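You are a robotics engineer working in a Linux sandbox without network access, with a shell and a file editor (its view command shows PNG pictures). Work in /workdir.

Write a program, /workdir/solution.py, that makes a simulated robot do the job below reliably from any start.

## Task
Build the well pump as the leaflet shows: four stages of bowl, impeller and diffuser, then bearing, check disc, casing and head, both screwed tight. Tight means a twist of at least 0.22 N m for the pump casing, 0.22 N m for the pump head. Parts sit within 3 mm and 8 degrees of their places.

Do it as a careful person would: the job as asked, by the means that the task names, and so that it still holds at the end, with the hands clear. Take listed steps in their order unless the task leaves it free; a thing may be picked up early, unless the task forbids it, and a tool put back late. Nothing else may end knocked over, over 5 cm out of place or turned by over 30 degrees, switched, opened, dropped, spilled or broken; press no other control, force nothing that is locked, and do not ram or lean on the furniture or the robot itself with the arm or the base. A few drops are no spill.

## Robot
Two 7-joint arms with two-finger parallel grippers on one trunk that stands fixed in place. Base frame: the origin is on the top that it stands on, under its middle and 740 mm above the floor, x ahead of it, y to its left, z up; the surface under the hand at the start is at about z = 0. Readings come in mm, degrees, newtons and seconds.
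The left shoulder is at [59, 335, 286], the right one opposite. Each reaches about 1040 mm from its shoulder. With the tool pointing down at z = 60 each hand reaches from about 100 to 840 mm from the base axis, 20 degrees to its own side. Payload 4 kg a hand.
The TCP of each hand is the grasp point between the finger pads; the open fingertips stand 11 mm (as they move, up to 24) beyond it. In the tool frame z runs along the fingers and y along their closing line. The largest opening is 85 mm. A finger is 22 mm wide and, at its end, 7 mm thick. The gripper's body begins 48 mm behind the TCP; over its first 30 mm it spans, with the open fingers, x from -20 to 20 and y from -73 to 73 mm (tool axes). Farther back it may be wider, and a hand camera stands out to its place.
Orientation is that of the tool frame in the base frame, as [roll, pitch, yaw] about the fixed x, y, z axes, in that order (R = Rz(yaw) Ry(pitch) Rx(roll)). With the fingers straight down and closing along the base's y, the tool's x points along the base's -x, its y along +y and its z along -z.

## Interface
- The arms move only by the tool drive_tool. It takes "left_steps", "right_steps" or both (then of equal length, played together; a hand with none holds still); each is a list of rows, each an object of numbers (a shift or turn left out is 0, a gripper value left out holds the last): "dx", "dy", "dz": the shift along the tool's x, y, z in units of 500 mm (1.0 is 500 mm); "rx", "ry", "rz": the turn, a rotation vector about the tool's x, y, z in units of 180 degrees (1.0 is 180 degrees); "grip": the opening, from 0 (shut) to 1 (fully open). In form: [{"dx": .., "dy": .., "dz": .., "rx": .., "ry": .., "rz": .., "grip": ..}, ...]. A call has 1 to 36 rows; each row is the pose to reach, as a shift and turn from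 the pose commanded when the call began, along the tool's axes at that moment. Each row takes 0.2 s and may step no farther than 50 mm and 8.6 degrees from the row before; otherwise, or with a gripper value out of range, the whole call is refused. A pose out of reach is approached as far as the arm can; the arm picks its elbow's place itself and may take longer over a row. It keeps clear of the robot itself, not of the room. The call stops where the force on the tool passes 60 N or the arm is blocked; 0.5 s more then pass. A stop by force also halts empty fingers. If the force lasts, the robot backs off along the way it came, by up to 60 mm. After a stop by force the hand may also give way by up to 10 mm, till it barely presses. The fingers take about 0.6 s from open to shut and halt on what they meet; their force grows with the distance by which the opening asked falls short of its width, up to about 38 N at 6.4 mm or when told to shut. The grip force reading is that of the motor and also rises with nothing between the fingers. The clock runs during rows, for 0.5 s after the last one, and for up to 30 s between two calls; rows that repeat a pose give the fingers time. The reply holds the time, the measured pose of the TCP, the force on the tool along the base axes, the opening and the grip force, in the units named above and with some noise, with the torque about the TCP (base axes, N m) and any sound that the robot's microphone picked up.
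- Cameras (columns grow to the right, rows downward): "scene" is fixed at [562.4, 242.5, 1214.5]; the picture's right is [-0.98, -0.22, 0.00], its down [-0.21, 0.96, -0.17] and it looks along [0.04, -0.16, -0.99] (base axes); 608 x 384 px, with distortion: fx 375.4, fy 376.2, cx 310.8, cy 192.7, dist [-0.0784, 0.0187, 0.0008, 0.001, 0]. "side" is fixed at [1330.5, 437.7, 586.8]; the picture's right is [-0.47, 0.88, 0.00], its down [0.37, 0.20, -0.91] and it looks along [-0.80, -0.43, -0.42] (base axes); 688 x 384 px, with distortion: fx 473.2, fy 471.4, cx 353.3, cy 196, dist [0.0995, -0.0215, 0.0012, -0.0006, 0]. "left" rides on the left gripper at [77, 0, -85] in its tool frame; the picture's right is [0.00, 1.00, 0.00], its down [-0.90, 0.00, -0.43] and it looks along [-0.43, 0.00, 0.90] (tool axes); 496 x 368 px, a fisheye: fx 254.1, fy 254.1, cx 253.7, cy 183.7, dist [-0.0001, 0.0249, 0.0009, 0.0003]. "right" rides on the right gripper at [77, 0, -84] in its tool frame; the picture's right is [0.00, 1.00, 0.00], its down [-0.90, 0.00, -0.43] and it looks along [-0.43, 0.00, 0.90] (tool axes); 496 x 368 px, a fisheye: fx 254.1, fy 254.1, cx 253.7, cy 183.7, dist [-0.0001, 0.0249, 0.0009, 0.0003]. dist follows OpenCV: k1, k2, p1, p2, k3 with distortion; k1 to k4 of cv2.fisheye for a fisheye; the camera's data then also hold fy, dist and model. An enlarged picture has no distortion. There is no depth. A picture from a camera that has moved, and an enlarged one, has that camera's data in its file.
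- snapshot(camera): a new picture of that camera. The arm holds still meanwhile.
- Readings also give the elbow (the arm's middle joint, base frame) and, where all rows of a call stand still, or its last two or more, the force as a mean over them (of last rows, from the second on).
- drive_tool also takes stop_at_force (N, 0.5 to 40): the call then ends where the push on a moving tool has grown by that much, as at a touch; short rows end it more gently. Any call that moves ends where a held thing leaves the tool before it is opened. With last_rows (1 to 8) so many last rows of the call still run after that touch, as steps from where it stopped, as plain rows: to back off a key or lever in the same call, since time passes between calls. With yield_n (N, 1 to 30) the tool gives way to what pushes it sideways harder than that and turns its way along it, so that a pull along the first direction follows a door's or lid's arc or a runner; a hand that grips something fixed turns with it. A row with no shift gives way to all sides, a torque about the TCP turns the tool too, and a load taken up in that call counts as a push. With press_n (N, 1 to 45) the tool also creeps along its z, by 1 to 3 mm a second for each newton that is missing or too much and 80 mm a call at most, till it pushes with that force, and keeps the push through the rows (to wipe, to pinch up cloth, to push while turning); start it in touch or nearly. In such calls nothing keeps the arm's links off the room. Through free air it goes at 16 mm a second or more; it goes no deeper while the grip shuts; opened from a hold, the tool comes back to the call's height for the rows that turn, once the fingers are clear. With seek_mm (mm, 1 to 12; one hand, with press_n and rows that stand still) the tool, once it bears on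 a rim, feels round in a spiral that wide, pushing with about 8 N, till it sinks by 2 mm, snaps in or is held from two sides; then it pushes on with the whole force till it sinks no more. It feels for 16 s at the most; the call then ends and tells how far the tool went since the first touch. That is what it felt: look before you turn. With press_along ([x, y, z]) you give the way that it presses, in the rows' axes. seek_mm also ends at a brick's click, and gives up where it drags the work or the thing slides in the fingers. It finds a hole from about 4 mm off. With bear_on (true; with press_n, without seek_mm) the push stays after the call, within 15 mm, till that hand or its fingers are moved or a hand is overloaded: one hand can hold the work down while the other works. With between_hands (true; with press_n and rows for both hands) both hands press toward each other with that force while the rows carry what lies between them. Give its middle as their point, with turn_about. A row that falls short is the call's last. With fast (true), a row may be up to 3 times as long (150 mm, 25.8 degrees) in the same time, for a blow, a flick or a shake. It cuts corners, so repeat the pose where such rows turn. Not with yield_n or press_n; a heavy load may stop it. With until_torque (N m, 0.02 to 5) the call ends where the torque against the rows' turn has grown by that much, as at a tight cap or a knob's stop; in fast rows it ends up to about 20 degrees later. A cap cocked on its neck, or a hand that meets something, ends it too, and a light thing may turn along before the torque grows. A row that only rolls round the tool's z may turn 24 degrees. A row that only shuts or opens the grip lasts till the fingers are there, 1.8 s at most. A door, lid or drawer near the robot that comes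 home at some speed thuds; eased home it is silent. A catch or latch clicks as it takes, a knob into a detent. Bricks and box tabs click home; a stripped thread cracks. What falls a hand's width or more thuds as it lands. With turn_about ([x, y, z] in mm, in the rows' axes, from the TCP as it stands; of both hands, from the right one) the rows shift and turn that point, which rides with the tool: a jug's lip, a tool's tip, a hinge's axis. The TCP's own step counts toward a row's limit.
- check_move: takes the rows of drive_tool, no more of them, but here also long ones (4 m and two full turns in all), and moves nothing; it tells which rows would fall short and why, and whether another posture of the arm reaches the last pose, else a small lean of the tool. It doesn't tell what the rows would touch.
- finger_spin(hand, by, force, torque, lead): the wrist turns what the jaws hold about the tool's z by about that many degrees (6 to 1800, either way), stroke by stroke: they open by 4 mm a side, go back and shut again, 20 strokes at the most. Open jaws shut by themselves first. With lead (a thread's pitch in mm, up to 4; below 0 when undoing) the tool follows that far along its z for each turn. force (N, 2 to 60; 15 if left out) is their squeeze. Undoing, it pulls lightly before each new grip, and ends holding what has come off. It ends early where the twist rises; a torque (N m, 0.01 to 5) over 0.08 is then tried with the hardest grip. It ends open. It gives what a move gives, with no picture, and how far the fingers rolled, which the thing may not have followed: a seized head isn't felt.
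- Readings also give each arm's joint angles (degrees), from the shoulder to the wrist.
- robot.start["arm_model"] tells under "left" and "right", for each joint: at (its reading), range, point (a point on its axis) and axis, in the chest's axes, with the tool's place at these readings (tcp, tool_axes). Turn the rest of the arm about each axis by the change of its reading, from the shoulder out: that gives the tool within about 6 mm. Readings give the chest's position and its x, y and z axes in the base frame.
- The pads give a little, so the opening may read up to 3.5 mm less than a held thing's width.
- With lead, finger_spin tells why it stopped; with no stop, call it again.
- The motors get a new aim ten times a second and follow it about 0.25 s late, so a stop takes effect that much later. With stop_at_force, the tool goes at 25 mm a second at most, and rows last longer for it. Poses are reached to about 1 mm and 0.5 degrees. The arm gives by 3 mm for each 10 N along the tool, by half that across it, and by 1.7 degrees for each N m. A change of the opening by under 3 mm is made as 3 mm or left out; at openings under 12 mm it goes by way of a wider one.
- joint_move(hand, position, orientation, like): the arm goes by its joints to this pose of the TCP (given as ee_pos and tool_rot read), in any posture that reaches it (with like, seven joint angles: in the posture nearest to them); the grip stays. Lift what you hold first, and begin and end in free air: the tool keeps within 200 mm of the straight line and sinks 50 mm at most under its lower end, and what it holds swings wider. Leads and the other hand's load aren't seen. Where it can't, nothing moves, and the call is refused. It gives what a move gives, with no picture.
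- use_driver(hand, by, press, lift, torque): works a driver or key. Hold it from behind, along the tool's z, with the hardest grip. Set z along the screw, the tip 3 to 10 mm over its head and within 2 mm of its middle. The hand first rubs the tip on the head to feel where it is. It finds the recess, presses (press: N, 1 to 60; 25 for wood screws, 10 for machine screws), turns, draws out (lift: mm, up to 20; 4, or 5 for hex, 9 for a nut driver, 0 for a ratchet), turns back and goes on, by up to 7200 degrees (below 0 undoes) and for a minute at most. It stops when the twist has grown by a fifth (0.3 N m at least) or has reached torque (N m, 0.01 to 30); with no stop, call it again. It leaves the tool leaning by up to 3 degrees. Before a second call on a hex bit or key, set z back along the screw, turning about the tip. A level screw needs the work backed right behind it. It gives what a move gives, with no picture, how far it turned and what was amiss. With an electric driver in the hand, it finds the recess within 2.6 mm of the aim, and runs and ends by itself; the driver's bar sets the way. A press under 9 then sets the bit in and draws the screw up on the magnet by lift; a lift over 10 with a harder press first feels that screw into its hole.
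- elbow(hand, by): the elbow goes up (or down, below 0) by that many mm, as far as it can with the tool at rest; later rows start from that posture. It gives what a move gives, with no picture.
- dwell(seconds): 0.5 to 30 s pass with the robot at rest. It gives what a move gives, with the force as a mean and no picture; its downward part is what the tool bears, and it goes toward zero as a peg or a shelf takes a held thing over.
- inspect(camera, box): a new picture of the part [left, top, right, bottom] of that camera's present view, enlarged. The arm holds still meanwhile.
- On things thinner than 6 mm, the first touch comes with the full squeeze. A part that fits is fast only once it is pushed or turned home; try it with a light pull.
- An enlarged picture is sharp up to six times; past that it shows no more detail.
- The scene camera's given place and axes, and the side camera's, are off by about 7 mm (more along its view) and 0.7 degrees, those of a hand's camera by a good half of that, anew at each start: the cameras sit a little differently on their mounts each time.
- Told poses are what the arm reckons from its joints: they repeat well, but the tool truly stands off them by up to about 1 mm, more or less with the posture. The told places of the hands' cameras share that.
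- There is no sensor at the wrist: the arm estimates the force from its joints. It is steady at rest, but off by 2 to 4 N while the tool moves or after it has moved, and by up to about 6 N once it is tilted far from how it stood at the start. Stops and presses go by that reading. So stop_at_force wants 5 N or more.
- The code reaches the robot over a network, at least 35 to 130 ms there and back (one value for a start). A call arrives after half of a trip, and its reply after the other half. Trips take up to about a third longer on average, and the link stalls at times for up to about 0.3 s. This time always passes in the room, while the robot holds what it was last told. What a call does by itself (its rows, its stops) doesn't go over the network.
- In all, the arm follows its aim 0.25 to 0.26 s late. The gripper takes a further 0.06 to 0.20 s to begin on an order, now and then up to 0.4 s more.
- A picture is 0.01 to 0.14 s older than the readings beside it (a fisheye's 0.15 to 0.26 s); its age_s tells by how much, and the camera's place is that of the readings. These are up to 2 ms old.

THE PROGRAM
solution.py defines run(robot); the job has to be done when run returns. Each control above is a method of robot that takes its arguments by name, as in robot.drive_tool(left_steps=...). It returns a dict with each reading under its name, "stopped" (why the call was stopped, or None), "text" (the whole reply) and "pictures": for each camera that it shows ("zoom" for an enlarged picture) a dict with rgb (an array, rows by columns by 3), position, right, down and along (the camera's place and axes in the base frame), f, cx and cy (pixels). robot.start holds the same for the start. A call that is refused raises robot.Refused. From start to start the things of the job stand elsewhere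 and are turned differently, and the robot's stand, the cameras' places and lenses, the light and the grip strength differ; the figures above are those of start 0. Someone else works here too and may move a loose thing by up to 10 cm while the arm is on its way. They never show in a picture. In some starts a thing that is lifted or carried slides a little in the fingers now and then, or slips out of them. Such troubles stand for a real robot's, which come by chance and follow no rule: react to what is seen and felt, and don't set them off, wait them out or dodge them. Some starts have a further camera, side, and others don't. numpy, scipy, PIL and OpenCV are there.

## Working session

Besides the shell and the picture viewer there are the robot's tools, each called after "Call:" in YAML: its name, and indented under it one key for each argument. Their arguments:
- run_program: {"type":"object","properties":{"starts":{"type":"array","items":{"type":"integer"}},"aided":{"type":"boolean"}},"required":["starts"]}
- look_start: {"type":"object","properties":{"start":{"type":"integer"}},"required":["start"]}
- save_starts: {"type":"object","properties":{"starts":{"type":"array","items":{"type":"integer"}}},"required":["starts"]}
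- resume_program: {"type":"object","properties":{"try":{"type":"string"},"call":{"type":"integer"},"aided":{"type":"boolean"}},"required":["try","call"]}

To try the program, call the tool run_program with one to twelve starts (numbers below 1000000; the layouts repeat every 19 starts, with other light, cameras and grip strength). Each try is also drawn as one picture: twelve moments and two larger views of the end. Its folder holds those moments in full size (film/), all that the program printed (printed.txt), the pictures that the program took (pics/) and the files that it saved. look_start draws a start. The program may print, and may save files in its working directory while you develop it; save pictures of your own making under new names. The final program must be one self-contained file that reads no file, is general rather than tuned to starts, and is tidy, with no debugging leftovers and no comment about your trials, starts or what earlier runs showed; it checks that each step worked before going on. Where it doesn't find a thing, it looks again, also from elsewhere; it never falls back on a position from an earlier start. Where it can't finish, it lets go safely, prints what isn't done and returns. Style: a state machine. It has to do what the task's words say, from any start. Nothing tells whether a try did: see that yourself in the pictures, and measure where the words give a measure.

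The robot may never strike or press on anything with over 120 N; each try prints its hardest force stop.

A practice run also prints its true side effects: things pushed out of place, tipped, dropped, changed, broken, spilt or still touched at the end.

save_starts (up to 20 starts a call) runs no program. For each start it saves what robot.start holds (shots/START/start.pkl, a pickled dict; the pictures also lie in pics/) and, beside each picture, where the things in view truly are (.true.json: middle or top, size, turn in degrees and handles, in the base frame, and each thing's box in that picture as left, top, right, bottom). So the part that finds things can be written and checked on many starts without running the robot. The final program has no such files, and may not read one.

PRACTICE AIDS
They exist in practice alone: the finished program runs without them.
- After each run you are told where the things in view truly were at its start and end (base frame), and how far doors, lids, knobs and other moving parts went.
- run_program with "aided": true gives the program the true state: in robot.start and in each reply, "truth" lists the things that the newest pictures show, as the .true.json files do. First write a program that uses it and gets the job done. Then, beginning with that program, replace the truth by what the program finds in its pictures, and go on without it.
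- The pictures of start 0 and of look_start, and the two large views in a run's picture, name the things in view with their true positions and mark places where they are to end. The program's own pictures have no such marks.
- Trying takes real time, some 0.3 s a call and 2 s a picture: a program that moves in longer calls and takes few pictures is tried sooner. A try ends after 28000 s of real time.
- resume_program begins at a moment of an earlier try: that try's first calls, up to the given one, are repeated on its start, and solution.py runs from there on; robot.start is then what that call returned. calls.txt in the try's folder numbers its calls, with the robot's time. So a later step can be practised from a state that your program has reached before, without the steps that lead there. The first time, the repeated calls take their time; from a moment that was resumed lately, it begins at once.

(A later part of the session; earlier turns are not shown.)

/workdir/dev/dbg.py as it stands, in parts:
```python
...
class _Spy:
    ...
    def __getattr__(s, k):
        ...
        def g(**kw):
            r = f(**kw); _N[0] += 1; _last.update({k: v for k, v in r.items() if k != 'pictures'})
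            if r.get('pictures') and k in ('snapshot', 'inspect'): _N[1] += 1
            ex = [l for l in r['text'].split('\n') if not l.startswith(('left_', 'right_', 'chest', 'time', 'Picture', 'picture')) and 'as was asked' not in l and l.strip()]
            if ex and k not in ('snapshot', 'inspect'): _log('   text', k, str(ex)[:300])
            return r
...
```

Call:
run_program:
  starts: [0,1,2,3]
  aided: true

```text
start 0: the program ran to its end; ended at 881 s after 473 calls; force stops 0; side effects: none; picture: runs/019_start0/film.png
truly, at the start (base frame, mm): pump bowl middle [521.0, 182.0, 7.0], turned -170.0 degrees; pump impeller middle [334.0, 186.0, 12.0], turned -36.0 degrees; pump diffuser middle [714.0, -23.0, 7.0], turned -82.0 degrees; pump bowl middle [632.0, 184.0, 7.0], turned -127.0 degrees; pump impeller middle [113.0, -33.0, 12.0], turned 24.0 degrees; pump diffuser middle [453.0, -207.0, 7.0], turned -106.0 degrees; pump bowl middle [351.0, -31.0, 7.0], turned -29.0 degrees; pump impeller middle [438.0, -97.0, 12.0], turned -120.0 degrees; pump diffuser middle [358.0, -155.0, 7.0], turned -94.0 degrees; pump bowl middle [828.0, -63.0, 7.0], turned -130.0 degrees; pump impeller middle [559.0, 95.0, 12.0], turned 5.0 degrees; pump diffuser middle [712.0, -133.0, 7.0], turned 78.0 degrees; top bearing middle [208.0, -49.0, 9.0], turned -133.0 degrees; check disc middle [401.0, 112.0, 13.0], turned 121.0 degrees; pump casing middle [544.0, -113.0, 28.0], turned -10.0 degrees; pump head middle [117.0, -197.0, 20.0], turned -75.0 degrees
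truly, at the end (base frame, mm): pump bowl middle [485.0, 5.0, 95.0], turned -178.0 degrees; pump impeller middle [485.0, 5.0, 78.0], turned -58.0 degrees; pump diffuser middle [485.0, 5.0, 156.0], turned -92.0 degrees; pump bowl middle [485.0, 5.0, 120.0], turned -151.0 degrees; pump impeller middle [485.0, 5.0, 153.0], turned 120.0 degrees; pump diffuser middle [485.0, 5.0, 131.0], turned -89.0 degrees; pump bowl middle [485.0, 5.0, 70.0], turned -9.0 degrees; pump impeller middle [485.0, 5.0, 128.0], turned -120.0 degrees; pump diffuser middle [485.0, 5.0, 106.0], turned -73.0 degrees; pump bowl middle [485.0, 5.0, 144.0], turned -140.0 degrees; pump impeller middle [485.0, 5.0, 103.0], turned 65.0 degrees; pump diffuser middle [485.0, 5.0, 81.0], turned 99.0 degrees; top bearing middle [485.0, 5.0, 171.0], turned -56.0 degrees; check disc middle [484.0, 5.0, 187.0], turned 176.0 degrees; pump casing middle [485.0, 5.0, 123.0], turned 105.0 degrees; pump head middle [485.0, 5.0, 203.0], turned -14.0 degrees
casing, insert: it sticks 116 mm over its seat
casing, put_down: stopped in row 12 (right hand): the arm was blocked (upper arm on something outside); the commanded pose is now the measured one
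The pump is built and screwed tight.

start 1: the program crashed; ended at 226 s after 139 calls; force stops 0; side effects: none; picture: runs/019_start1/film.png
truly, at the start (base frame, mm): pump bowl middle [494.0, -169.0, 7.0], turned 105.0 degrees; pump impeller middle [218.0, -268.0, 12.0], turned -58.0 degrees; pump diffuser middle [426.0, 202.0, 7.0], turned 154.0 degrees; pump bowl middle [201.0, -56.0, 7.0], turned 81.0 degrees; pump impeller middle [349.0, -437.0, 12.0], turned 98.0 degrees; pump diffuser middle [469.0, 347.0, 7.0], turned -149.0 degrees; pump bowl middle [399.0, -151.0, 7.0], turned 66.0 degrees; pump impeller middle [258.0, -131.0, 12.0], turned -1.0 degrees; pump diffuser middle [350.0, 71.0, 7.0], turned 83.0 degrees; pump bowl middle [203.0, 369.0, 7.0], turned -89.0 degrees; pump impeller middle [234.0, -359.0, 12.0], turned 49.0 degrees; pump diffuser middle [297.0, 230.0, 7.0], turned 76.0 degrees; top bearing middle [228.0, -439.0, 9.0], turned -93.0 degrees; check disc middle [461.0, -43.0, 13.0], turned -116.0 degrees; pump casing middle [496.0, -292.0, 28.0], turned -1.0 degrees; pump head middle [418.0, -423.0, 20.0], turned -178.0 degrees
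truly, at the end (base frame, mm): pump bowl middle [345.0, -65.0, 70.0], turned 148.0 degrees; pump impeller middle [218.0, -268.0, 12.0], turned -58.0 degrees; pump diffuser middle [426.0, 202.0, 7.0], turned 154.0 degrees; pump bowl middle [345.0, -66.0, 95.0], turned 141.0 degrees; pump impeller middle [349.0, -437.0, 12.0], turned 98.0 degrees; pump diffuser middle [345.0, -65.0, 81.0], turned -159.0 degrees; pump bowl middle [399.0, -151.0, 7.0], turned 66.0 degrees; pump impeller middle [345.0, -65.0, 78.0], turned -25.0 degrees; pump diffuser middle [350.0, 71.0, 7.0], turned 83.0 degrees; pump bowl middle [203.0, 369.0, 7.0], turned -89.0 degrees; pump impeller middle [234.0, -359.0, 12.0], turned 49.0 degrees; pump diffuser middle [297.0, 230.0, 7.0], turned 76.0 degrees; top bearing middle [228.0, -439.0, 9.0], turned -93.0 degrees; check disc middle [461.0, -43.0, 13.0], turned -116.0 degrees; pump casing middle [496.0, -292.0, 28.0], turned -1.0 degrees; pump head middle [418.0, -423.0, 20.0], turned -178.0 degrees
File "solution.py", line 1310, in g
    try: r = f(self)
             ~^^^^^^
  File "solution.py", line 1099, in approach
    seen = [part for part in self.look_round() if part.kind is kind and norm(part.p - pick.part.p) < 40]
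                             ~~~~~~~~~~~~~~~^^
  File "solution.py", line 999, in look_round
    return self.room.notice(view, view.p, min(view.p[2], 450))
           ~~~~~~~~~~~~~~~~^^^^^^^^^^^^^^^^^^^^^^^^^^^^^^^^^^^
  File "solution.py", line 1348, in _n2
    r = _notice(self, view, middle, reach); _log('   seen', [(p.kind.name[:4], int(p.p[0]), int(p.p[1]), round(float(p.score), 2)) for p in r])
  File "solution.py", line 790, in notice
    self.parts = seen + [old for old in self.parts if not table.bare(old) and all(
                                                          ~~~~~~~~~~^^^^^
  File "solution.py", line 475, in bare
    return np.percentile(np.abs(tone - np.median(tone, 0)).max(1), 92) < 0.07 and abs(tone[:, 0].mean()) < 0.3
           ~~~~~~~~~~~~~^^^^^^^^^^^^^^^^^^^^^^^^^^^^^^^^^^^^^^^^^^^^^^
    return _quantile_unchecked(
        a, q, axis, out, overwrite_input, method, keepdims, weights)
    return _ureduce(a,
                    func=_quantile_ureduce_func,
    ...<5 lines>...
                    overwrite_input=overwrite_input,
                    method=method)
    r = func(a, **kwargs)
    result = _quantile(arr,
                       quantiles=q,
    ...<2 lines>...
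                       out=out,
                       weights=wgt)
    slices_having_nans = np.isnan(arr[-1, ...])
                                  ~~~^^^^^^^^^
IndexError: index -1 is out of bounds for axis 0 with size 0

start 2: the program crashed; ended at 626 s after 401 calls; force stops 0; side effects: none; picture: runs/019_start2/film.png
truly, at the start (base frame, mm): pump bowl middle [263.0, 43.0, 7.0], turned 79.0 degrees; pump impeller middle [414.0, -19.0, 12.0], turned 85.0 degrees; pump diffuser middle [188.0, 377.0, 7.0], turned -47.0 degrees; pump bowl middle [379.0, 55.0, 7.0], turned -25.0 degrees; pump impeller middle [270.0, -349.0, 12.0], turned 74.0 degrees; pump diffuser middle [286.0, 224.0, 7.0], turned -5.0 degrees; pump bowl middle [154.0, -134.0, 7.0], turned 103.0 degrees; pump impeller middle [240.0, -173.0, 12.0], turned 34.0 degrees; pump diffuser middle [400.0, -140.0, 7.0], turned -101.0 degrees; pump bowl middle [135.0, 175.0, 7.0], turned 87.0 degrees; pump impeller middle [379.0, -261.0, 12.0], turned 126.0 degrees; pump diffuser middle [452.0, 230.0, 7.0], turned -148.0 degrees; top bearing middle [95.0, -237.0, 9.0], turned 82.0 degrees; check disc middle [454.0, -378.0, 13.0], turned -81.0 degrees; pump casing middle [562.0, -201.0, 28.0], turned 131.0 degrees; pump head middle [372.0, -477.0, 20.0], turned 176.0 degrees
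truly, at the end (base frame, mm): pump bowl middle [295.0, -65.0, 120.0], turned 119.0 degrees; pump impeller middle [295.0, -65.0, 78.0], turned -33.0 degrees; pump diffuser middle [188.0, 377.0, 7.0], turned -47.0 degrees; pump bowl middle [379.0, 55.0, 7.0], turned -25.0 degrees; pump impeller middle [270.0, -349.0, 12.0], turned 74.0 degrees; pump diffuser middle [295.0, -65.0, 131.0], turned 51.0 degrees; pump bowl middle [295.0, -65.0, 95.0], turned 137.0 degrees; pump impeller middle [295.0, -65.0, 103.0], turned 31.0 degrees; pump diffuser middle [295.0, -66.0, 106.0], turned -92.0 degrees; pump bowl middle [295.0, -65.0, 70.0], turned 99.0 degrees; pump impeller middle [295.0, -65.0, 128.0], turned 144.0 degrees; pump diffuser middle [295.0, -64.0, 81.0], turned -93.0 degrees; top bearing middle [95.0, -237.0, 9.0], turned 82.0 degrees; check disc middle [454.0, -378.0, 13.0], turned -81.0 degrees; pump casing middle [562.0, -201.0, 28.0], turned 131.0 degrees; pump head middle [372.0, -477.0, 20.0], turned 176.0 degrees
_t.time() - t:.0f}s cpu {_t.process_time():.0f}')
                                                 ~~~~~^^
  File "solution.py", line 963, in run
    state = state()
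  File "solution.py", line 1310, in g
    try: r = f(self)
             ~^^^^^^
  File "solution.py", line 1057, in survey
    self.room.notice(self.scene([int(v) for v in (*low, *high)]), middle, 320)
    ~~~~~~~~~~~~~~~~^^^^^^^^^^^^^^^^^^^^^^^^^^^^^^^^^^^^^^^^^^^^^^^^^^^^^^^^^^
  File "solution.py", line 1348, in _n2
    r = _notice(self, view, middle, reach); _log('   seen', [(p.kind.name[:4], int(p.p[0]), int(p.p[1]), round(float(p.score), 2)) for p in r])
  File "solution.py", line 790, in notice
    self.parts = seen + [old for old in self.parts if not table.bare(old) and all(
                                                          ~~~~~~~~~~^^^^^
  File "solution.py", line 475, in bare
    return np.percentile(np.abs(tone - np.median(tone, 0)).max(1), 92) < 0.07 and abs(tone[:, 0].mean()) < 0.3
           ~~~~~~~~~~~~~^^^^^^^^^^^^^^^^^^^^^^^^^^^^^^^^^^^^^^^^^^^^^^
    return _quantile_unchecked(
        a, q, axis, out, overwrite_input, method, keepdims, weights)
    return _ureduce(a,
                    func=_quantile_ureduce_func,
    ...<5 lines>...
                    overwrite_input=overwrite_input,
                    method=method)
    r = func(a, **kwargs)
    result = _quantile(arr,
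                       quantiles=q,
    ...<2 lines>...
                       out=out,
                       weights=wgt)
    slices_having_nans = np.isnan(arr[-1, ...])
                                  ~~~^^^^^^^^^
IndexError: index -1 is out of bounds for axis 0 with size 0

start 3: the program ran to its end; ended at 952 s after 502 calls; force stops 0; side effects: none; picture: runs/019_start3/film.png
truly, at the start (base frame, mm): pump bowl middle [227.0, -49.0, 7.0], turned 127.0 degrees; pump impeller middle [530.0, 36.0, 12.0], turned -19.0 degrees; pump diffuser middle [525.0, 161.0, 7.0], turned 118.0 degrees; pump bowl middle [222.0, 47.0, 7.0], turned 174.0 degrees; pump impeller middle [356.0, 141.0, 12.0], turned 101.0 degrees; pump diffuser middle [389.0, 260.0, 7.0], turned -163.0 degrees; pump bowl middle [252.0, 141.0, 7.0], turned -157.0 degrees; pump impeller middle [420.0, -26.0, 12.0], turned 74.0 degrees; pump diffuser middle [441.0, 407.0, 7.0], turned 16.0 degrees; pump bowl middle [220.0, 431.0, 7.0], turned -99.0 degrees; pump impeller middle [396.0, -211.0, 12.0], turned 116.0 degrees; pump diffuser middle [510.0, 285.0, 7.0], turned 70.0 degrees; top bearing middle [288.0, -320.0, 9.0], turned -135.0 degrees; check disc middle [467.0, 64.0, 13.0], turned 139.0 degrees; pump casing middle [633.0, -207.0, 28.0], turned 158.0 degrees; pump head middle [294.0, -209.0, 20.0], turned -151.0 degrees
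truly, at the end (base frame, mm): pump bowl middle [345.0, 35.0, 120.0], turned 43.0 degrees; pump impeller middle [345.0, 35.0, 78.0], turned 32.0 degrees; pump diffuser middle [345.0, 35.0, 81.0], turned 126.0 degrees; pump bowl middle [345.0, 35.0, 95.0], turned 113.0 degrees; pump impeller middle [345.0, 35.0, 153.0], turned 150.0 degrees; pump diffuser middle [345.0, 35.0, 106.0], turned -172.0 degrees; pump bowl middle [345.0, 35.0, 70.0], turned -166.0 degrees; pump impeller middle [345.0, 35.0, 103.0], turned 35.0 degrees; pump diffuser middle [345.0, 35.0, 156.0], turned 21.0 degrees; pump bowl middle [345.0, 35.0, 144.0], turned -37.0 degrees; pump impeller middle [345.0, 35.0, 128.0], turned -150.0 degrees; pump diffuser middle [345.0, 35.0, 131.0], turned 68.0 degrees; top bearing middle [345.0, 35.0, 171.0], turned 149.0 degrees; check disc middle [345.0, 34.0, 187.0], turned 102.0 degrees; pump casing middle [345.0, 35.0, 123.0], turned -30.0 degrees; pump head middle [345.0, 35.0, 203.0], turned -28.0 degrees
casing, insert: it sticks 116 mm over its seat
The pump is built and screwed tight.
```

```bash
cd /workdir && ls runs/019_start0 && cut -c1-230 runs/019_start0/log.txt | grep -v "seen \[" | sed -n '1,52p'
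```

```text
calls.txt
film
film.png
fits.pkl
log.txt
pics
printed.txt
solution.py
[0 0s] find_pump 0 bowl l [431.8 158.9 333.8] az -180 lean -0 gap 85.2
[3 16s] calibrate 0 bowl l [294.4 328.9 358.6] az -0 lean 25 gap 85.2
[4 21s]    text drive_tool ["right joints allow a turn about the tool's z of: [210.0, -260.0]"]
[7 25s]    text drive_tool ["right joints allow a turn about the tool's z of: [70.0, -300.0]"]
[9 29s]    text drive_tool ["right joints allow a turn about the tool's z of: [240.0, -210.0]"]
[10 29s]    share 1.00 views 3
[11 31s]    text drive_tool ["right joints allow a turn about the tool's z of: [210.0, -210.0]"]
[13 39s]    text drive_tool ["left joints allow a turn about the tool's z of: [260.0, -210.0]"]
[16 43s]    text drive_tool ["left joints allow a turn about the tool's z of: [300.0, -70.0]"]
[18 48s]    text drive_tool ["left joints allow a turn about the tool's z of: [170.0, -270.0]"]
[19 48s]    share 0.93 views 3
[19 48s]    cal ([3.05, 1.95, -6.22, -0.05, -0.54, 0.07], [485.35, 6.38, 0.0], np.float64(0.31)) ([-2.57, 0.07, -0.97, -0.03, -0.11, 0.02], [484.83, 4.19, 0.0], np.float64(0.21)) Leaflet(foot=array([ 710.6, -273.8,    0. ]), back=
[19 48s] survey 0 bowl l [485.   19.  247.2] az -88 lean 35 gap 85.2
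[20 49s]    text drive_tool ["left joints allow a turn about the tool's z of: [170.0, -250.0]"]
[30 54s]    parts [('impe', 433, -102), ('chec', 397, 101), ('bear', 204, -51), ('casi', 561, -91), ('diff', 354, -163), ('diff', 449, -211), ('diff', 706, -134), ('diff', 702, -32), ('bowl', 348, -28), ('bowl', 98, -189), ('impe'
[30 54s] choose 0 bowl r [ 294.6 -328.6  358.3] az -0 lean 25 gap 85.2
[30 54s]    pick right [348.9 -28.6   0. ] az 16 lean 30 cpu 0.4
[30 54s] approach 0 bowl r [ 294.6 -328.6  358.3] az -0 lean 25 gap 85.2
[31 63s]    text drive_tool ["right joints allow a turn about the tool's z of: [50.0, -300.0]"]
[32 64s]    text drive_tool ["right joints allow a turn about the tool's z of: [50.0, -300.0]"]
[33 64s]    text drive_tool ["right joints allow a turn about the tool's z of: [50.0, -300.0]"]
[34 65s]    text drive_tool ["right joints allow a turn about the tool's z of: [50.0, -300.0]"]
[36 65s]    fit approach bowl [350.7 -31.5  -0. ] d [-1.2  5.4 -0. ] tilt [ 0. -0.] share 0.77 [([351.0, -31.0, 7.0], -29.0, 0)]
[36 65s] grasp 0 bowl r [345.2 -30.  120.3] az 16 lean 30 gap 72.0
[37 67s]    text drive_tool ["right joints allow a turn about the tool's z of: [30.0, -360.0]"]
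[38 70s]    text drive_tool ["right joints allow a turn about the tool's z of: [20.0, -360.0]"]
[39 71s]    text drive_tool ["right joints allow a turn about the tool's z of: [20.0, -360.0]"]
[40 72s]    text drive_tool ["right joints allow a turn about the tool's z of: [20.0, -360.0]"]
[41 72s]    text drive_tool ["right joints allow a turn about the tool's z of: [20.0, -360.0]"]
[42 74s]    text drive_tool ["right joints allow a turn about the tool's z of: [20.0, -360.0]"]
[43 76s]    text drive_tool ["right joints allow a turn about the tool's z of: [100.0, -280.0]"]
[43 76s] carry 0 bowl r [346.6 -32.3 253.1] az 16 lean 30 gap 50.1
[44 78s]    text drive_tool ["right joints allow a turn about the tool's z of: [230.0, -230.0]"]
[45 78s]    fit gauge bowl [486.    3.5 227.2] d [ 0.4 -1.  -0.6] tilt [-0.  0.] share 0.76 [([486.0, 5.0, 235.0], -8.0, 1)]
[45 78s] insert 0 bowl r [481.9   1.5 253.3] az 38 lean 30 gap 50.1
[46 80s]    text drive_tool ["right joints allow a turn about the tool's z of: [240.0, -240.0]"]
[47 80s]    text drive_tool ["right joints allow a turn about the tool's z of: [240.0, -240.0]"]
[48 81s]    text drive_tool ["right joints allow a turn about the tool's z of: [240.0, -240.0]"]
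[49 82s]    text drive_tool ["right joints allow a turn about the tool's z of: [240.0, -240.0]"]
[50 87s]    text drive_tool ["right joints allow a turn about the tool's z of: [80.0, -350.0]"]
[50 87s]    feel -111.2 12 False F [1.7 1.1 2.1] part [-0.1  0.3 69.2]
[51 91s]    text drive_tool ["right joints allow a turn about the tool's z of: [80.0, -350.0]"]
[51 91s]    feel -16.2 10 True F [0.5 1.8 1.5] part [ 0.2  0.3 62. ]
[51 91s] check 0 bowl r [480.7   2.4  88. ] az 38 lean 30 gap 50.1
[52 92s]    text drive_tool ["right joints allow a turn about the tool's z of: [80.0, -350.0]"]
[53 92s]    fit measure bowl [484.8   4.   62.1] d [-0.1 -0.1 -0.9] tilt [-0.  0.] share 0.87 [([485.0, 5.0, 70.0], -8.0, 0)]
[54 94s]    text drive_tool ["right joints allow a turn about the tool's z of: [230.0, -230.0]"]
[54 94s] choose 1 impeller r [478.9   1.2 279. ] az 38 lean 30 gap 72.0
[54 94s]    pick right [334.8 176.6   0. ] az 62 lean 30 cpu 0.1
[54 94s] approach 1 impeller r [478.9   1.2 279. ] az 38 lean 30 gap 72.0
[55 98s]    text drive_tool ["right joints allow a turn about the tool's z of: [240.0, -250.0]"]
[57 98s]    fit approach impeller [334.1 185.2  -0. ] d [-0.5 -1.2 -0. ] tilt [ 0. -0.] share 0.85 [([334.0, 186.0, 12.0], -36.0, 0)]
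```

View /workdir/runs/019_start0/film.png

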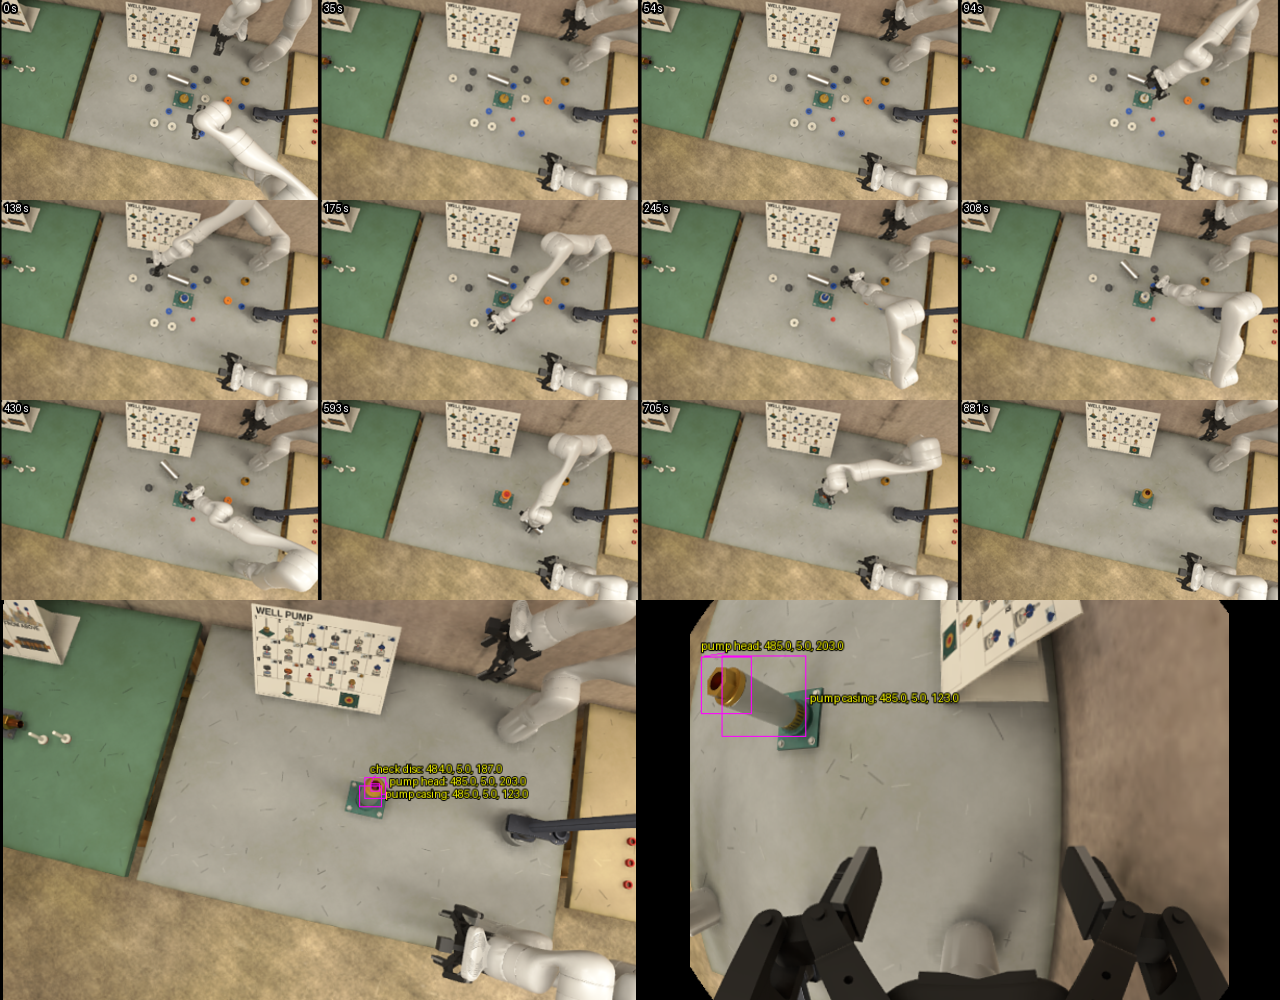

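```bash
cd /workdir && sed -i "s/and 'as was asked' not in l and l.strip()/and 'as was asked' not in l and 'joints allow' not in l and l.strip()/" dev/dbg.py && cat > lg <<'EOF'
#!/bin/sh
grep -v "seen \[\|joints allow a turn about the tool's z of: \[[-0-9., ]*\]\"\]" /workdir/runs/$1/log.txt | cut -c1-${2:-210}
EOF
chmod +x lg; ./lg 019_start0 | sed -n '/choose 14/,$p'; ./lg 019_start0 | tail -1
```

```text
[359 526s] choose 14 casing l [479.1   9.3 288.4] az -37 lean 30 gap 34.5
[359 526s]    pick right [ 614.2 -180.4    0. ] az -36 lean 80 cpu 0.3
[359 526s] approach 14 casing l [479.1   9.3 288.4] az -37 lean 30 gap 34.5
[367 536s]    fit lying [ 617.7 -145.4    0. ] 144.0 -> [ 610.1 -158.     0. ] 147.7 share 0.74 [([609.0, -160.0, 28.0], 54.0, 90)]
[367 536s] grasp 14 casing r [ 578.5 -156.9  214. ] az -36 lean 20 gap 78.4
[371 545s] carry 14 casing r [ 609.8 -157.9  297.2] az -32 lean -10 gap 54.9
[373 549s]    fit gauge casing [489.9   1.8 223.9] d [ 6.   0.6 -3.7] tilt [0. 0.] share 0.67 [([484.0, 3.0, 294.0], 58.0, 0)]
[373 549s] insert 14 casing r [479.1   5.4 296.4] az -22 lean 80 gap 54.9
[378 554s]    feel -139.2 12 True F [ 0.3  1.4 -0.9] part [ -0.5   0.4 176.8]
[383 559s]    feel -114.9 12 True F [ 0.5 -0.6 -2.5] part [  1.1  -0.8 176.6]
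[386 562s]    feel -114.4 12 True F [-0.1 -0.7 -2.4] part [ -0.8  -0.9 176.7]
[391 567s]    feel -114.3 12 True F [ 0.1  0.3 -2.5] part [  0.2   0.4 176.5]
[396 572s]    feel -114.2 12 True F [ 0.8  0.  -2.8] part [ -0.   -0.2 176.6]
[396 572s]    !! Trouble('it sticks 116 mm over its seat') [474.5   7.1 249.2] 54.9 [  67.3   47.7   -9.7  101.5   83.5   90.4 -150. ]
[396 572s] recover 14 casing r [474.5   7.1 249.2] az -22 lean 80 gap 54.9
[398 574s] put_down 14 casing r [474.6   6.9 299.9] az -22 lean 80 gap 54.9
[399 581s]    text drive_tool ["right joints allow a turn about the tool's z of: [210.0, -230.0]", 'the right upper arm leant on something, up to 47 N', 'hardest press of base, trunk or arm so far: 47 N', 'stop
[399 581s]    !! Trouble('stopped in row 12 (right hand): the arm was blocked (upper arm on something outside); the commanded pose is now the measured one') [440.5 -60.1 302.5] 54.9 [-41.8  20.1 -86.9 115.7  31
[399 581s] recover 14 casing r [440.5 -60.1 302.5] az 48 lean 36 gap 54.9
[400 582s]    text dwell ['hardest press of base, trunk or arm so far: 47 N', 'stops so far: 1']
[400 582s] put_down 14 casing r [440.5 -59.9 302.6] az 48 lean 36 gap 54.9
[401 587s]    text drive_tool ["right joints allow a turn about the tool's z of: [130.0, -310.0]", 'hardest press of base, trunk or arm so far: 47 N', 'stops so far: 1']
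[402 590s]    text drive_tool ["right joints allow a turn about the tool's z of: [140.0, -310.0]", 'hardest press of base, trunk or arm so far: 47 N', 'stops so far: 1']
[402 590s]    feel -54.0 10 False F [ 1.4  0.9 -3. ] part [-267.1  150.    30.7]
[403 593s]    text drive_tool ["right joints allow a turn about the tool's z of: [140.0, -310.0]", 'hardest press of base, trunk or arm so far: 47 N', 'stops so far: 1']
[403 593s]    feel -12.0 7 True F [ 0.6  0.2 -2. ] part [-266.4  149.3   21.7]
[404 594s]    text drive_tool ["right joints allow a turn about the tool's z of: [140.0, -310.0]", 'hardest press of base, trunk or arm so far: 47 N', 'stops so far: 1']
[405 596s]    text drive_tool ["right joints allow a turn about the tool's z of: [90.0, -310.0]", 'hardest press of base, trunk or arm so far: 47 N', 'stops so far: 1']
[405 596s] choose 14 casing r [281.  124.1 300.6] az -25 lean -10 gap 78.4
[405 596s]    pick right [277.5 126.4   0. ] az -25 lean 60 cpu 0.0
[405 596s] approach 14 casing r [281.  124.1 300.6] az -25 lean -10 gap 78.4
[406 599s]    text drive_tool ["right joints allow a turn about the tool's z of: [90.0, -320.0]", 'hardest press of base, trunk or arm so far: 47 N', 'stops so far: 1']
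[407 600s]    text drive_tool ["right joints allow a turn about the tool's z of: [90.0, -320.0]", 'hardest press of base, trunk or arm so far: 47 N', 'stops so far: 1']
[408 601s]    text drive_tool ["right joints allow a turn about the tool's z of: [90.0, -320.0]", 'hardest press of base, trunk or arm so far: 47 N', 'stops so far: 1']
[409 601s]    text drive_tool ["right joints allow a turn about the tool's z of: [90.0, -320.0]", 'hardest press of base, trunk or arm so far: 47 N', 'stops so far: 1']
[411 601s]    fit lying [286.2 131.5   0. ] 156.0 -> [281.6 119.9   0. ] 154.7 share 0.99 [([281.0, 120.0, 28.0], 65.0, 90)]
[411 601s] grasp 14 casing r [238.7 142.8 213.7] az -25 lean 20 gap 78.4
[412 605s]    text drive_tool ["right joints allow a turn about the tool's z of: [140.0, -300.0]", 'hardest press of base, trunk or arm so far: 47 N', 'stops so far: 1']
[413 607s]    text drive_tool ["right joints allow a turn about the tool's z of: [140.0, -300.0]", 'hardest press of base, trunk or arm so far: 47 N', 'stops so far: 1']
[414 608s]    text drive_tool ["right joints allow a turn about the tool's z of: [140.0, -300.0]", 'hardest press of base, trunk or arm so far: 47 N', 'stops so far: 1']
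[415 609s]    text drive_tool ["right joints allow a turn about the tool's z of: [140.0, -300.0]", 'hardest press of base, trunk or arm so far: 47 N', 'stops so far: 1']
[416 610s]    text drive_tool ["right joints allow a turn about the tool's z of: [140.0, -300.0]", 'hardest press of base, trunk or arm so far: 47 N', 'stops so far: 1']
[417 611s]    text drive_tool ["right joints allow a turn about the tool's z of: [140.0, -300.0]", 'hardest press of base, trunk or arm so far: 47 N', 'stops so far: 1']
[418 613s]    text drive_tool ["right joints allow a turn about the tool's z of: [100.0, -310.0]", 'hardest press of base, trunk or arm so far: 47 N', 'stops so far: 1']
[418 613s] carry 14 casing r [283.1 117.8 299. ] az -25 lean -30 gap 55.6
[419 617s]    text drive_tool ["right joints allow a turn about the tool's z of: [50.0, -310.0]", 'hardest press of base, trunk or arm so far: 47 N', 'stops so far: 1']
[420 617s]    fit gauge casing [484.8   3.8 226.3] d [ 0.3 -1.  -1.9] tilt [0. 0.] share 0.61 [([485.0, 4.0, 295.0], 104.0, 0)]
[420 617s] insert 14 casing r [479.7   3.3 298.6] az 18 lean 60 gap 55.6
[421 618s]    text drive_tool ["right joints allow a turn about the tool's z of: [40.0, -320.0]", 'hardest press of base, trunk or arm so far: 47 N', 'stops so far: 1']
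[422 619s]    text drive_tool ["right joints allow a turn about the tool's z of: [40.0, -320.0]", 'hardest press of base, trunk or arm so far: 47 N', 'stops so far: 1']
[423 620s]    text drive_tool ["right joints allow a turn about the tool's z of: [40.0, -320.0]", 'hardest press of base, trunk or arm so far: 47 N', 'stops so far: 1']
[424 621s]    text drive_tool ["right joints allow a turn about the tool's z of: [40.0, -320.0]", 'hardest press of base, trunk or arm so far: 47 N', 'stops so far: 1']
[425 627s]    text drive_tool ["right joints allow a turn about the tool's z of: [60.0, -360.0]", 'hardest press of base, trunk or arm so far: 47 N', 'stops so far: 1']
[425 627s]    feel -137.8 12 False F [ 2.2  1.3 -2.4] part [ 0.3 -0.2 68. ]
[426 630s]    text drive_tool ["right joints allow a turn about the tool's z of: [60.0, -360.0]", 'hardest press of base, trunk or arm so far: 47 N', 'stops so far: 1']
[426 630s]    feel -17.0 10 True F [ 1.5  4.3 -1.3] part [ 0.   1.2 60.5]
[426 630s] check 14 casing r [479.8   4.6 132.9] az 18 lean 60 gap 55.6
[427 631s]    text drive_tool ["right joints allow a turn about the tool's z of: [60.0, -360.0]", 'hardest press of base, trunk or arm so far: 47 N', 'stops so far: 1']
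[428 631s]    fit measure casing [485.6   5.2  59.7] d [ 0.8  1.  -1.3] tilt [0. 0.] share 0.66 [([485.0, 5.0, 129.0], 103.0, 0)]
[429 633s]    text drive_tool ["right joints allow a turn about the tool's z of: [50.0, -300.0]", 'hardest press of base, trunk or arm so far: 47 N', 'stops so far: 1']
[429 633s] tighten 14 casing r [479.2   4.  326.3] az 18 lean 60 gap 78.0
[430 637s]    text drive_tool ["right joints allow a turn about the tool's z of: [170.0, -220.0]", 'hardest press of base, trunk or arm so far: 47 N', 'stops so far: 1']
[431 641s]    text drive_tool ["right joints allow a turn about the tool's z of: [210.0, -220.0]", 'hardest press of base, trunk or arm so far: 47 N', 'stops so far: 1']
[432 705s]    text finger_spin ['hardest press of base, trunk or arm so far: 47 N', 'stops so far: 1', 'fingers rolled: 910.0', 'strokes: 6']
[433 732s]    text finger_spin ['hardest press of base, trunk or arm so far: 47 N', 'stops so far: 1', 'fingers rolled: 144.0', 'strokes: 3', 'stopped: the twist at the wrist rose to the torque asked for']
[434 733s]    text drive_tool ["right joints allow a turn about the tool's z of: [90.0, -330.0]", 'hardest press of base, trunk or arm so far: 47 N', 'stops so far: 1']
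[435 733s]    fit measure casing [483.3   6.2  52.9] d [-1.5  2.  -3.6] tilt [-0.  0.] share 0.68 [([485.0, 5.0, 123.0], 109.0, 0)]
[436 734s]    text drive_tool ["right joints allow a turn about the tool's z of: [70.0, -320.0]", 'hardest press of base, trunk or arm so far: 47 N', 'stops so far: 1']
[436 734s] choose 15 head r [484.4   4.4 290.5] az -82 lean -0 gap 85.2
[436 734s]    pick left [ 121.2 -196.2    0. ] az -98 lean 30 cpu 0.1
[436 734s] approach 15 head r [484.4   4.4 290.5] az -82 lean -0 gap 85.2
[437 735s]    text drive_tool ["right joints allow a turn about the tool's z of: [70.0, -320.0]", 'hardest press of base, trunk or arm so far: 47 N', 'stops so far: 1']
[438 742s]    text joint_move ['hardest press of base, trunk or arm so far: 47 N', 'stops so far: 1']
[439 748s]    text drive_tool ["left joints allow a turn about the tool's z of: [230.0, -270.0]", 'hardest press of base, trunk or arm so far: 47 N', 'stops so far: 1']
[440 748s]    text drive_tool ["left joints allow a turn about the tool's z of: [230.0, -270.0]", 'hardest press of base, trunk or arm so far: 47 N', 'stops so far: 1']
[441 749s]    text drive_tool ["left joints allow a turn about the tool's z of: [230.0, -270.0]", 'hardest press of base, trunk or arm so far: 47 N', 'stops so far: 1']
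[442 750s]    text drive_tool ["left joints allow a turn about the tool's z of: [230.0, -270.0]", 'hardest press of base, trunk or arm so far: 47 N', 'stops so far: 1']
[444 750s]    fit approach head [ 118.6 -195.8   -0. ] d [-0.7  0.2 -0. ] tilt [ 0. -0.] share 0.51 [([117.0, -197.0, 20.0], -75.0, 0)]
[444 750s] grasp 15 head l [ 121.3 -193.4  119.5] az -98 lean 30 gap 78.4
[445 752s]    text drive_tool ["left joints allow a turn about the tool's z of: [240.0, -290.0]", 'hardest press of base, trunk or arm so far: 47 N', 'stops so far: 1']
[446 754s]    text drive_tool ["left joints allow a turn about the tool's z of: [230.0, -290.0]", 'hardest press of base, trunk or arm so far: 47 N', 'stops so far: 1']
[447 755s]    text drive_tool ["left joints allow a turn about the tool's z of: [230.0, -290.0]", 'hardest press of base, trunk or arm so far: 47 N', 'stops so far: 1']
[448 756s]    text drive_tool ["left joints allow a turn about the tool's z of: [230.0, -290.0]", 'hardest press of base, trunk or arm so far: 47 N', 'stops so far: 1']
[449 757s]    text drive_tool ["left joints allow a turn about the tool's z of: [230.0, -290.0]", 'hardest press of base, trunk or arm so far: 47 N', 'stops so far: 1']
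[450 758s]    text drive_tool ["left joints allow a turn about the tool's z of: [230.0, -290.0]", 'hardest press of base, trunk or arm so far: 47 N', 'stops so far: 1']
[451 760s]    text drive_tool ["left joints allow a turn about the tool's z of: [210.0, -250.0]", 'hardest press of base, trunk or arm so far: 47 N', 'stops so far: 1']
[451 760s] carry 15 head l [ 118.9 -193.1  262.7] az -98 lean 30 gap 56.0
[452 764s]    text drive_tool ["left joints allow a turn about the tool's z of: [230.0, -230.0]", 'hardest press of base, trunk or arm so far: 47 N', 'stops so far: 1']
[453 764s]    fit gauge head [485.    6.4 226.9] d [-0.4  0.9 -2.2] tilt [-0. -0.] share 0.78 [([485.0, 5.0, 249.0], -14.0, 0)]
[453 764s] insert 15 head l [482.    7.5 263. ] az -37 lean 30 gap 56.0
[454 765s]    text drive_tool ["left joints allow a turn about the tool's z of: [230.0, -230.0]", 'hardest press of base, trunk or arm so far: 47 N', 'stops so far: 1']
[455 766s]    text drive_tool ["left joints allow a turn about the tool's z of: [230.0, -230.0]", 'hardest press of base, trunk or arm so far: 47 N', 'stops so far: 1']
[456 766s]    text drive_tool ["left joints allow a turn about the tool's z of: [230.0, -230.0]", 'hardest press of base, trunk or arm so far: 47 N', 'stops so far: 1']
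[457 767s]    text drive_tool ["left joints allow a turn about the tool's z of: [230.0, -230.0]", 'hardest press of base, trunk or arm so far: 47 N', 'stops so far: 1']
[457 767s]    feel -11.1 12 False F [-1.   0.7 -2.9] part [ -0.1   0.2 194.8]
[458 771s]    text drive_tool ["left joints allow a turn about the tool's z of: [240.0, -240.0]", 'hardest press of base, trunk or arm so far: 47 N', 'stops so far: 1']
[458 771s]    feel -15.8 10 True F [ 0.   1.6 -3.2] part [ -0.1   0.2 187.7]
[458 771s] check 15 head l [482.2   7.7 223.8] az -37 lean 30 gap 56.0
[459 772s]    text drive_tool ["left joints allow a turn about the tool's z of: [240.0, -240.0]", 'hardest press of base, trunk or arm so far: 47 N', 'stops so far: 1']
[460 772s]    fit measure head [485.    6.5 186.9] d [-0.3  0.2 -2.1] tilt [-0. -0.] share 0.74 [([485.0, 5.0, 209.0], -14.0, 0)]
[461 774s]    text drive_tool ["left joints allow a turn about the tool's z of: [230.0, -230.0]", 'hardest press of base, trunk or arm so far: 47 N', 'stops so far: 1']
[461 774s] tighten 15 head l [481.9   7.8 289.8] az -37 lean 30 gap 78.4
[462 776s]    text drive_tool ["left joints allow a turn about the tool's z of: [210.0, -210.0]", 'hardest press of base, trunk or arm so far: 47 N', 'stops so far: 1']
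[463 777s]    text drive_tool ["left joints allow a turn about the tool's z of: [210.0, -210.0]", 'hardest press of base, trunk or arm so far: 47 N', 'stops so far: 1']
[464 778s]    text drive_tool ["left joints allow a turn about the tool's z of: [210.0, -210.0]", 'hardest press of base, trunk or arm so far: 47 N', 'stops so far: 1']
[465 778s]    text drive_tool ["left joints allow a turn about the tool's z of: [210.0, -210.0]", 'hardest press of base, trunk or arm so far: 47 N', 'stops so far: 1']
[466 781s]    text drive_tool ["left joints allow a turn about the tool's z of: [210.0, -210.0]", 'hardest press of base, trunk or arm so far: 47 N', 'stops so far: 1']
[467 845s]    text finger_spin ['hardest press of base, trunk or arm so far: 47 N', 'stops so far: 1', 'fingers rolled: 910.0', 'strokes: 6']
[468 872s]    text finger_spin ['hardest press of base, trunk or arm so far: 47 N', 'stops so far: 1', 'fingers rolled: 144.0', 'strokes: 3', 'stopped: the twist at the wrist rose to the torque asked for']
[469 873s]    text drive_tool ["left joints allow a turn about the tool's z of: [90.0, -340.0]", 'hardest press of base, trunk or arm so far: 47 N', 'stops so far: 1']
[470 873s]    fit measure head [487.5   6.5 181.4] d [ 2.2  0.2 -3.1] tilt [-0.  0.] share 0.72 [([485.0, 5.0, 203.0], -14.0, 0)]
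[471 874s]    text drive_tool ["left joints allow a turn about the tool's z of: [80.0, -310.0]", 'hardest press of base, trunk or arm so far: 47 N', 'stops so far: 1']
[471 874s] finish 16 [] l [484.5   4.9 290. ] az -159 lean -1 gap 85.2
[472 875s]    text drive_tool ["left joints allow a turn about the tool's z of: [80.0, -310.0]", 'hardest press of base, trunk or arm so far: 47 N', 'stops so far: 1']
[473 881s]    text joint_move ['hardest press of base, trunk or arm so far: 47 N', 'stops so far: 1']
[473 881s] end [473, 91] real 1071s cpu 21
[473 881s] end [473, 91] real 1071s cpu 21
```

```bash
cd /workdir && for s in 0 3; do ./lg 019_start$s | grep "fit \|bore" | awk '{$1="";$2="";$3="";print}' | sed 's/tilt \[[^]]*\]//' | sort -s -k1,2 | cut -c1-120 | awk 'NR%2==0' ; done | head -70
```

```text
   -17.0
   -30.0
   22.0
   9.0
   approach bowl [350.7 -31.5 -0. ] d [-1.2 5.4 -0. ]  share 0.77 [([351.0, -31.0, 7.0], -29.0, 0)]
   approach bowl [632.2 185.3 -0. ] d [ 0.1 0.5 -0. ]  share 0.62 [([632.0, 184.0, 7.0], -127.0, 0)]
   approach check disc [401.9 113.6 0. ] d [-0.5 1.4 0. ]  share 0.95 [([401.0, 112.0, 13.0], 121.0, 0)]
   approach diffuser [ 358.2 -154.3 -0. ] d [ 1.2 2. -0. ]  share 0.88 [([358.0, -155.0, 7.0], -94.0, 0)]
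   approach diffuser [714.4 -22.1 -0. ] d [ 0.4 3. -0. ]  share 0.78 [([714.0, -23.0, 7.0], -82.0, 0)]
   approach impeller [334.1 185.2 -0. ] d [-0.5 -1.2 -0. ]  share 0.85 [([334.0, 186.0, 12.0], -36.0, 0)]
   approach impeller [439.1 -95.1 -0. ] d [-0. 0.5 -0. ]  share 0.69 [([438.0, -97.0, 12.0], -120.0, 0)]
   gauge bearing [485.9 5.1 227.7] d [ 0.5 0.7 -1.4]  share 0.77 [([486.0, 4.0, 237.0], -55.0, 0)]
   gauge bowl [485.3 3.6 227.7] d [ 0.2 -1.2 -0.5]  share 0.72 [([485.0, 5.0, 236.0], -179.0, 0)]
   gauge bowl [485.5 5.7 226.4] d [ 0.1 0.7 -2.1]  share 0.76 [([485.0, 4.0, 235.0], -139.0, 0)]
   gauge casing [484.8 3.8 226.3] d [ 0.3 -1. -1.9]  share 0.61 [([485.0, 4.0, 295.0], 104.0, 0)]
   gauge diffuser [485.5 4.1 226.6] d [ 0. -1.2 -0.7]  share 0.89 [([486.0, 5.0, 234.0], 99.0, 1)]
   gauge diffuser [487.6 6.8 226.3] d [ 0.9 0.6 -1.5]  share 0.88 [([487.0, 6.0, 234.0], -89.0, 0)]
   gauge head [485. 6.4 226.9] d [-0.4 0.9 -2.2]  share 0.78 [([485.0, 5.0, 249.0], -14.0, 0)]
   gauge impeller [483.2 2.4 228.5] d [-0.1 -0.4 0.6]  share 0.62 [([483.0, 3.0, 242.0], -62.0, 0)]
   gauge impeller [487. 6. 229.5] d [1.1 0.8 2. ]  share 0.63 [([487.0, 5.0, 244.0], 42.0, 0)]
   gauge impeller [485.4 6.1 228.2] d [0. 0.5 0.3]  share 0.71 [([485.0, 5.0, 242.0], -136.0, 0)]
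   gauge impeller [486.3 6.8 226.7] d [ 0.6 0.4 -2.2]  share 0.60 [([486.0, 6.0, 242.0], 148.0, 0)]
   lying [286.2 131.5 0. ] 156.0 -> [281.6 119.9 0. ] 154.7 share 0.99 [([281.0, 120.0, 28.0], 65.0, 90)]
   measure bowl [484.8 4. 62.1] d [-0.1 -0.1 -0.9]  share 0.87 [([485.0, 5.0, 70.0], -8.0, 0)]
   measure bowl [485.9 6.2 111.3] d [ 0.5 -0.2 -1.7]  share 0.82 [([486.0, 5.0, 120.0], -149.0, 0)]
   measure casing [485.6 5.2 59.7] d [ 0.8 1. -1.3]  share 0.66 [([485.0, 5.0, 129.0], 103.0, 0)]
   measure check disc [485.3 6.5 174.6] d [-0.1 0.1 -0.4]  share 0.63 [([485.0, 5.0, 187.0], 177.0, 0)]
   measure diffuser [485.9 6.5 98. ] d [ 0.6 0.2 -1. ]  share 0.94 [([486.0, 5.0, 106.0], -72.0, 0)]
   measure diffuser [486.1 6. 147.6] d [ 0.8 -0.3 -1.4]  share 0.99 [([486.0, 5.0, 156.0], -92.0, 0)]
   measure head [487.5 6.5 181.4] d [ 2.2 0.2 -3.1]  share 0.72 [([485.0, 5.0, 203.0], -14.0, 0)]
   measure impeller [484.9 6.2 87.3] d [-0.5 -0.2 -4.7]  share 0.85 [([485.0, 5.0, 78.0], -58.0, 0)]
   measure impeller [485.4 6.4 137.2] d [ 0.1 0.1 -4.8]  share 0.79 [([485.0, 5.0, 128.0], -120.0, 0)]
   -24.0
   -30.0
   1.0
   14.5
   approach bowl [253.2 141.5 -0. ] d [ 1.6 0.7 -0. ]  share 0.76 [([252.0, 141.0, 7.0], -157.0, 0)]
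   approach bowl [228.4 -48.5 -0. ] d [ 0.7 0.2 -0. ]  share 0.58 [([227.0, -49.0, 7.0], 127.0, 0)]
   approach check disc [468.3 64.8 -0. ] d [ 1.5 -1.8 -0. ]  share 0.82 [([467.0, 64.0, 13.0], 139.0, 0)]
   approach diffuser [390.8 260.6 -0. ] d [-1.5 0.7 -0. ]  share 0.93 [([389.0, 260.0, 7.0], -163.0, 0)]
   approach diffuser [441. 409. -0.] d [-1.4 -2.1 -0. ]  share 0.88 [([441.0, 407.0, 7.0], 16.0, 0)]
   approach impeller [531.4 36.3 -0. ] d [-0.8 -0. -0. ]  share 0.69 [([530.0, 36.0, 12.0], -19.0, 0)]
   approach impeller [ 397.2 -210.6 -0. ] d [-1.3 -0.4 -0. ]  share 0.72 [([396.0, -211.0, 12.0], 116.0, 0)]
   gauge bearing [347.6 35.1 226.6] d [ 1.2 -0.4 -1.5]  share 0.81 [([346.0, 35.0, 236.0], 150.0, 0)]
   gauge bowl [347.2 36. 226.7] d [ 0.5 -0.5 -1.4]  share 0.76 [([346.0, 36.0, 235.0], 114.0, 0)]
   gauge bowl [347.7 37.9 226.8] d [ 0.8 1. -1. ]  share 0.83 [([347.0, 36.0, 235.0], -38.0, 0)]
   gauge casing [346.5 37.1 226. ] d [ 1.3 -0.9 -1.7]  share 0.69 [([346.0, 35.0, 296.0], -76.0, 180)]
   gauge check disc [347.5 36.1 229. ] d [ 0.4 -0.8 0.5]  share 0.71 [([346.0, 36.0, 242.0], 102.0, 0)]
   gauge diffuser [345.9 34.7 227.1] d [-0.5 -0.3 -1.2]  share 0.85 [([345.0, 34.0, 235.0], -172.0, 0)]
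   gauge diffuser [345.2 38.1 227.7] d [ 0.4 1. -1.1]  share 0.85 [([345.0, 36.0, 235.0], 19.0, 0)]
   gauge impeller [346.5 34.3 226.1] d [-1.3 -0.9 -1.9]  share 0.69 [([345.0, 34.0, 240.0], 34.0, 0)]
   gauge impeller [347.3 35.1 226.7] d [ 0.6 -0.8 -1.5]  share 0.61 [([346.0, 35.0, 241.0], 50.0, 0)]
   gauge impeller [348.3 36.2 225.4] d [ 0.8 -0.4 -2.7]  share 0.66 [([347.0, 36.0, 240.0], -173.0, 0)]
   gauge impeller [347. 38.2 227.5] d [ 0.6 1.1 -0.4]  share 0.64 [([346.0, 36.0, 241.0], 179.0, 0)]
   lying [ 642.7 -199.4 0. ] 156.0 -> [ 634.8 -206. 0. ] 158.5 share 0.99 [([633.0, -207.0, 28.0], 158.0, 90)]
   lying [ 489.1 -168.9 0. ] 108.0 -> [ 478.2 -168.8 0. ] 111.7 share 0.76 [([477.0, -168.0, 28.0], 21.0, 90)]
   measure bowl [346.3 35.3 61.6] d [-0.2 -0. -1.4]  share 0.86 [([345.0, 35.0, 70.0], -172.0, 0)]
   measure bowl [346.5 35. 111.5] d [ 0. -0.3 -1.5]  share 0.79 [([346.0, 35.0, 120.0], 43.0, 0)]
   measure casing [345.7 36. 52.6] d [-0.8 0.6 -8.4]  share 0.69 []
   measure casing [345.5 36.9 52.5] d [-1. 1.5 -4. ]  share 0.69 [([345.0, 35.0, 123.0], -30.0, 0)]
   measure diffuser [346.4 35.6 73.3] d [-0.1 0.2 -0.7]  share 0.93 [([345.0, 35.0, 81.0], 124.0, 0)]
   measure diffuser [346.9 35.7 122.8] d [ 0.4 0.4 -1.2]  share 0.96 [([346.0, 35.0, 131.0], 67.0, 0)]
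   measure head [345.7 35.2 186.7] d [-0.8 -0.2 -2.3]  share 0.68 [([345.0, 35.0, 209.0], -35.0, 0)]
   measure impeller [346.4 35.1 62.6] d [-0.1 -0.2 -4.4]  share 0.81 [([345.0, 35.0, 78.0], 32.0, 0)]
   measure impeller [346.5 35.4 113.6] d [-0. 0.1 -3.4]  share 0.68 [([345.0, 35.0, 103.0], 35.0, 0)]
```

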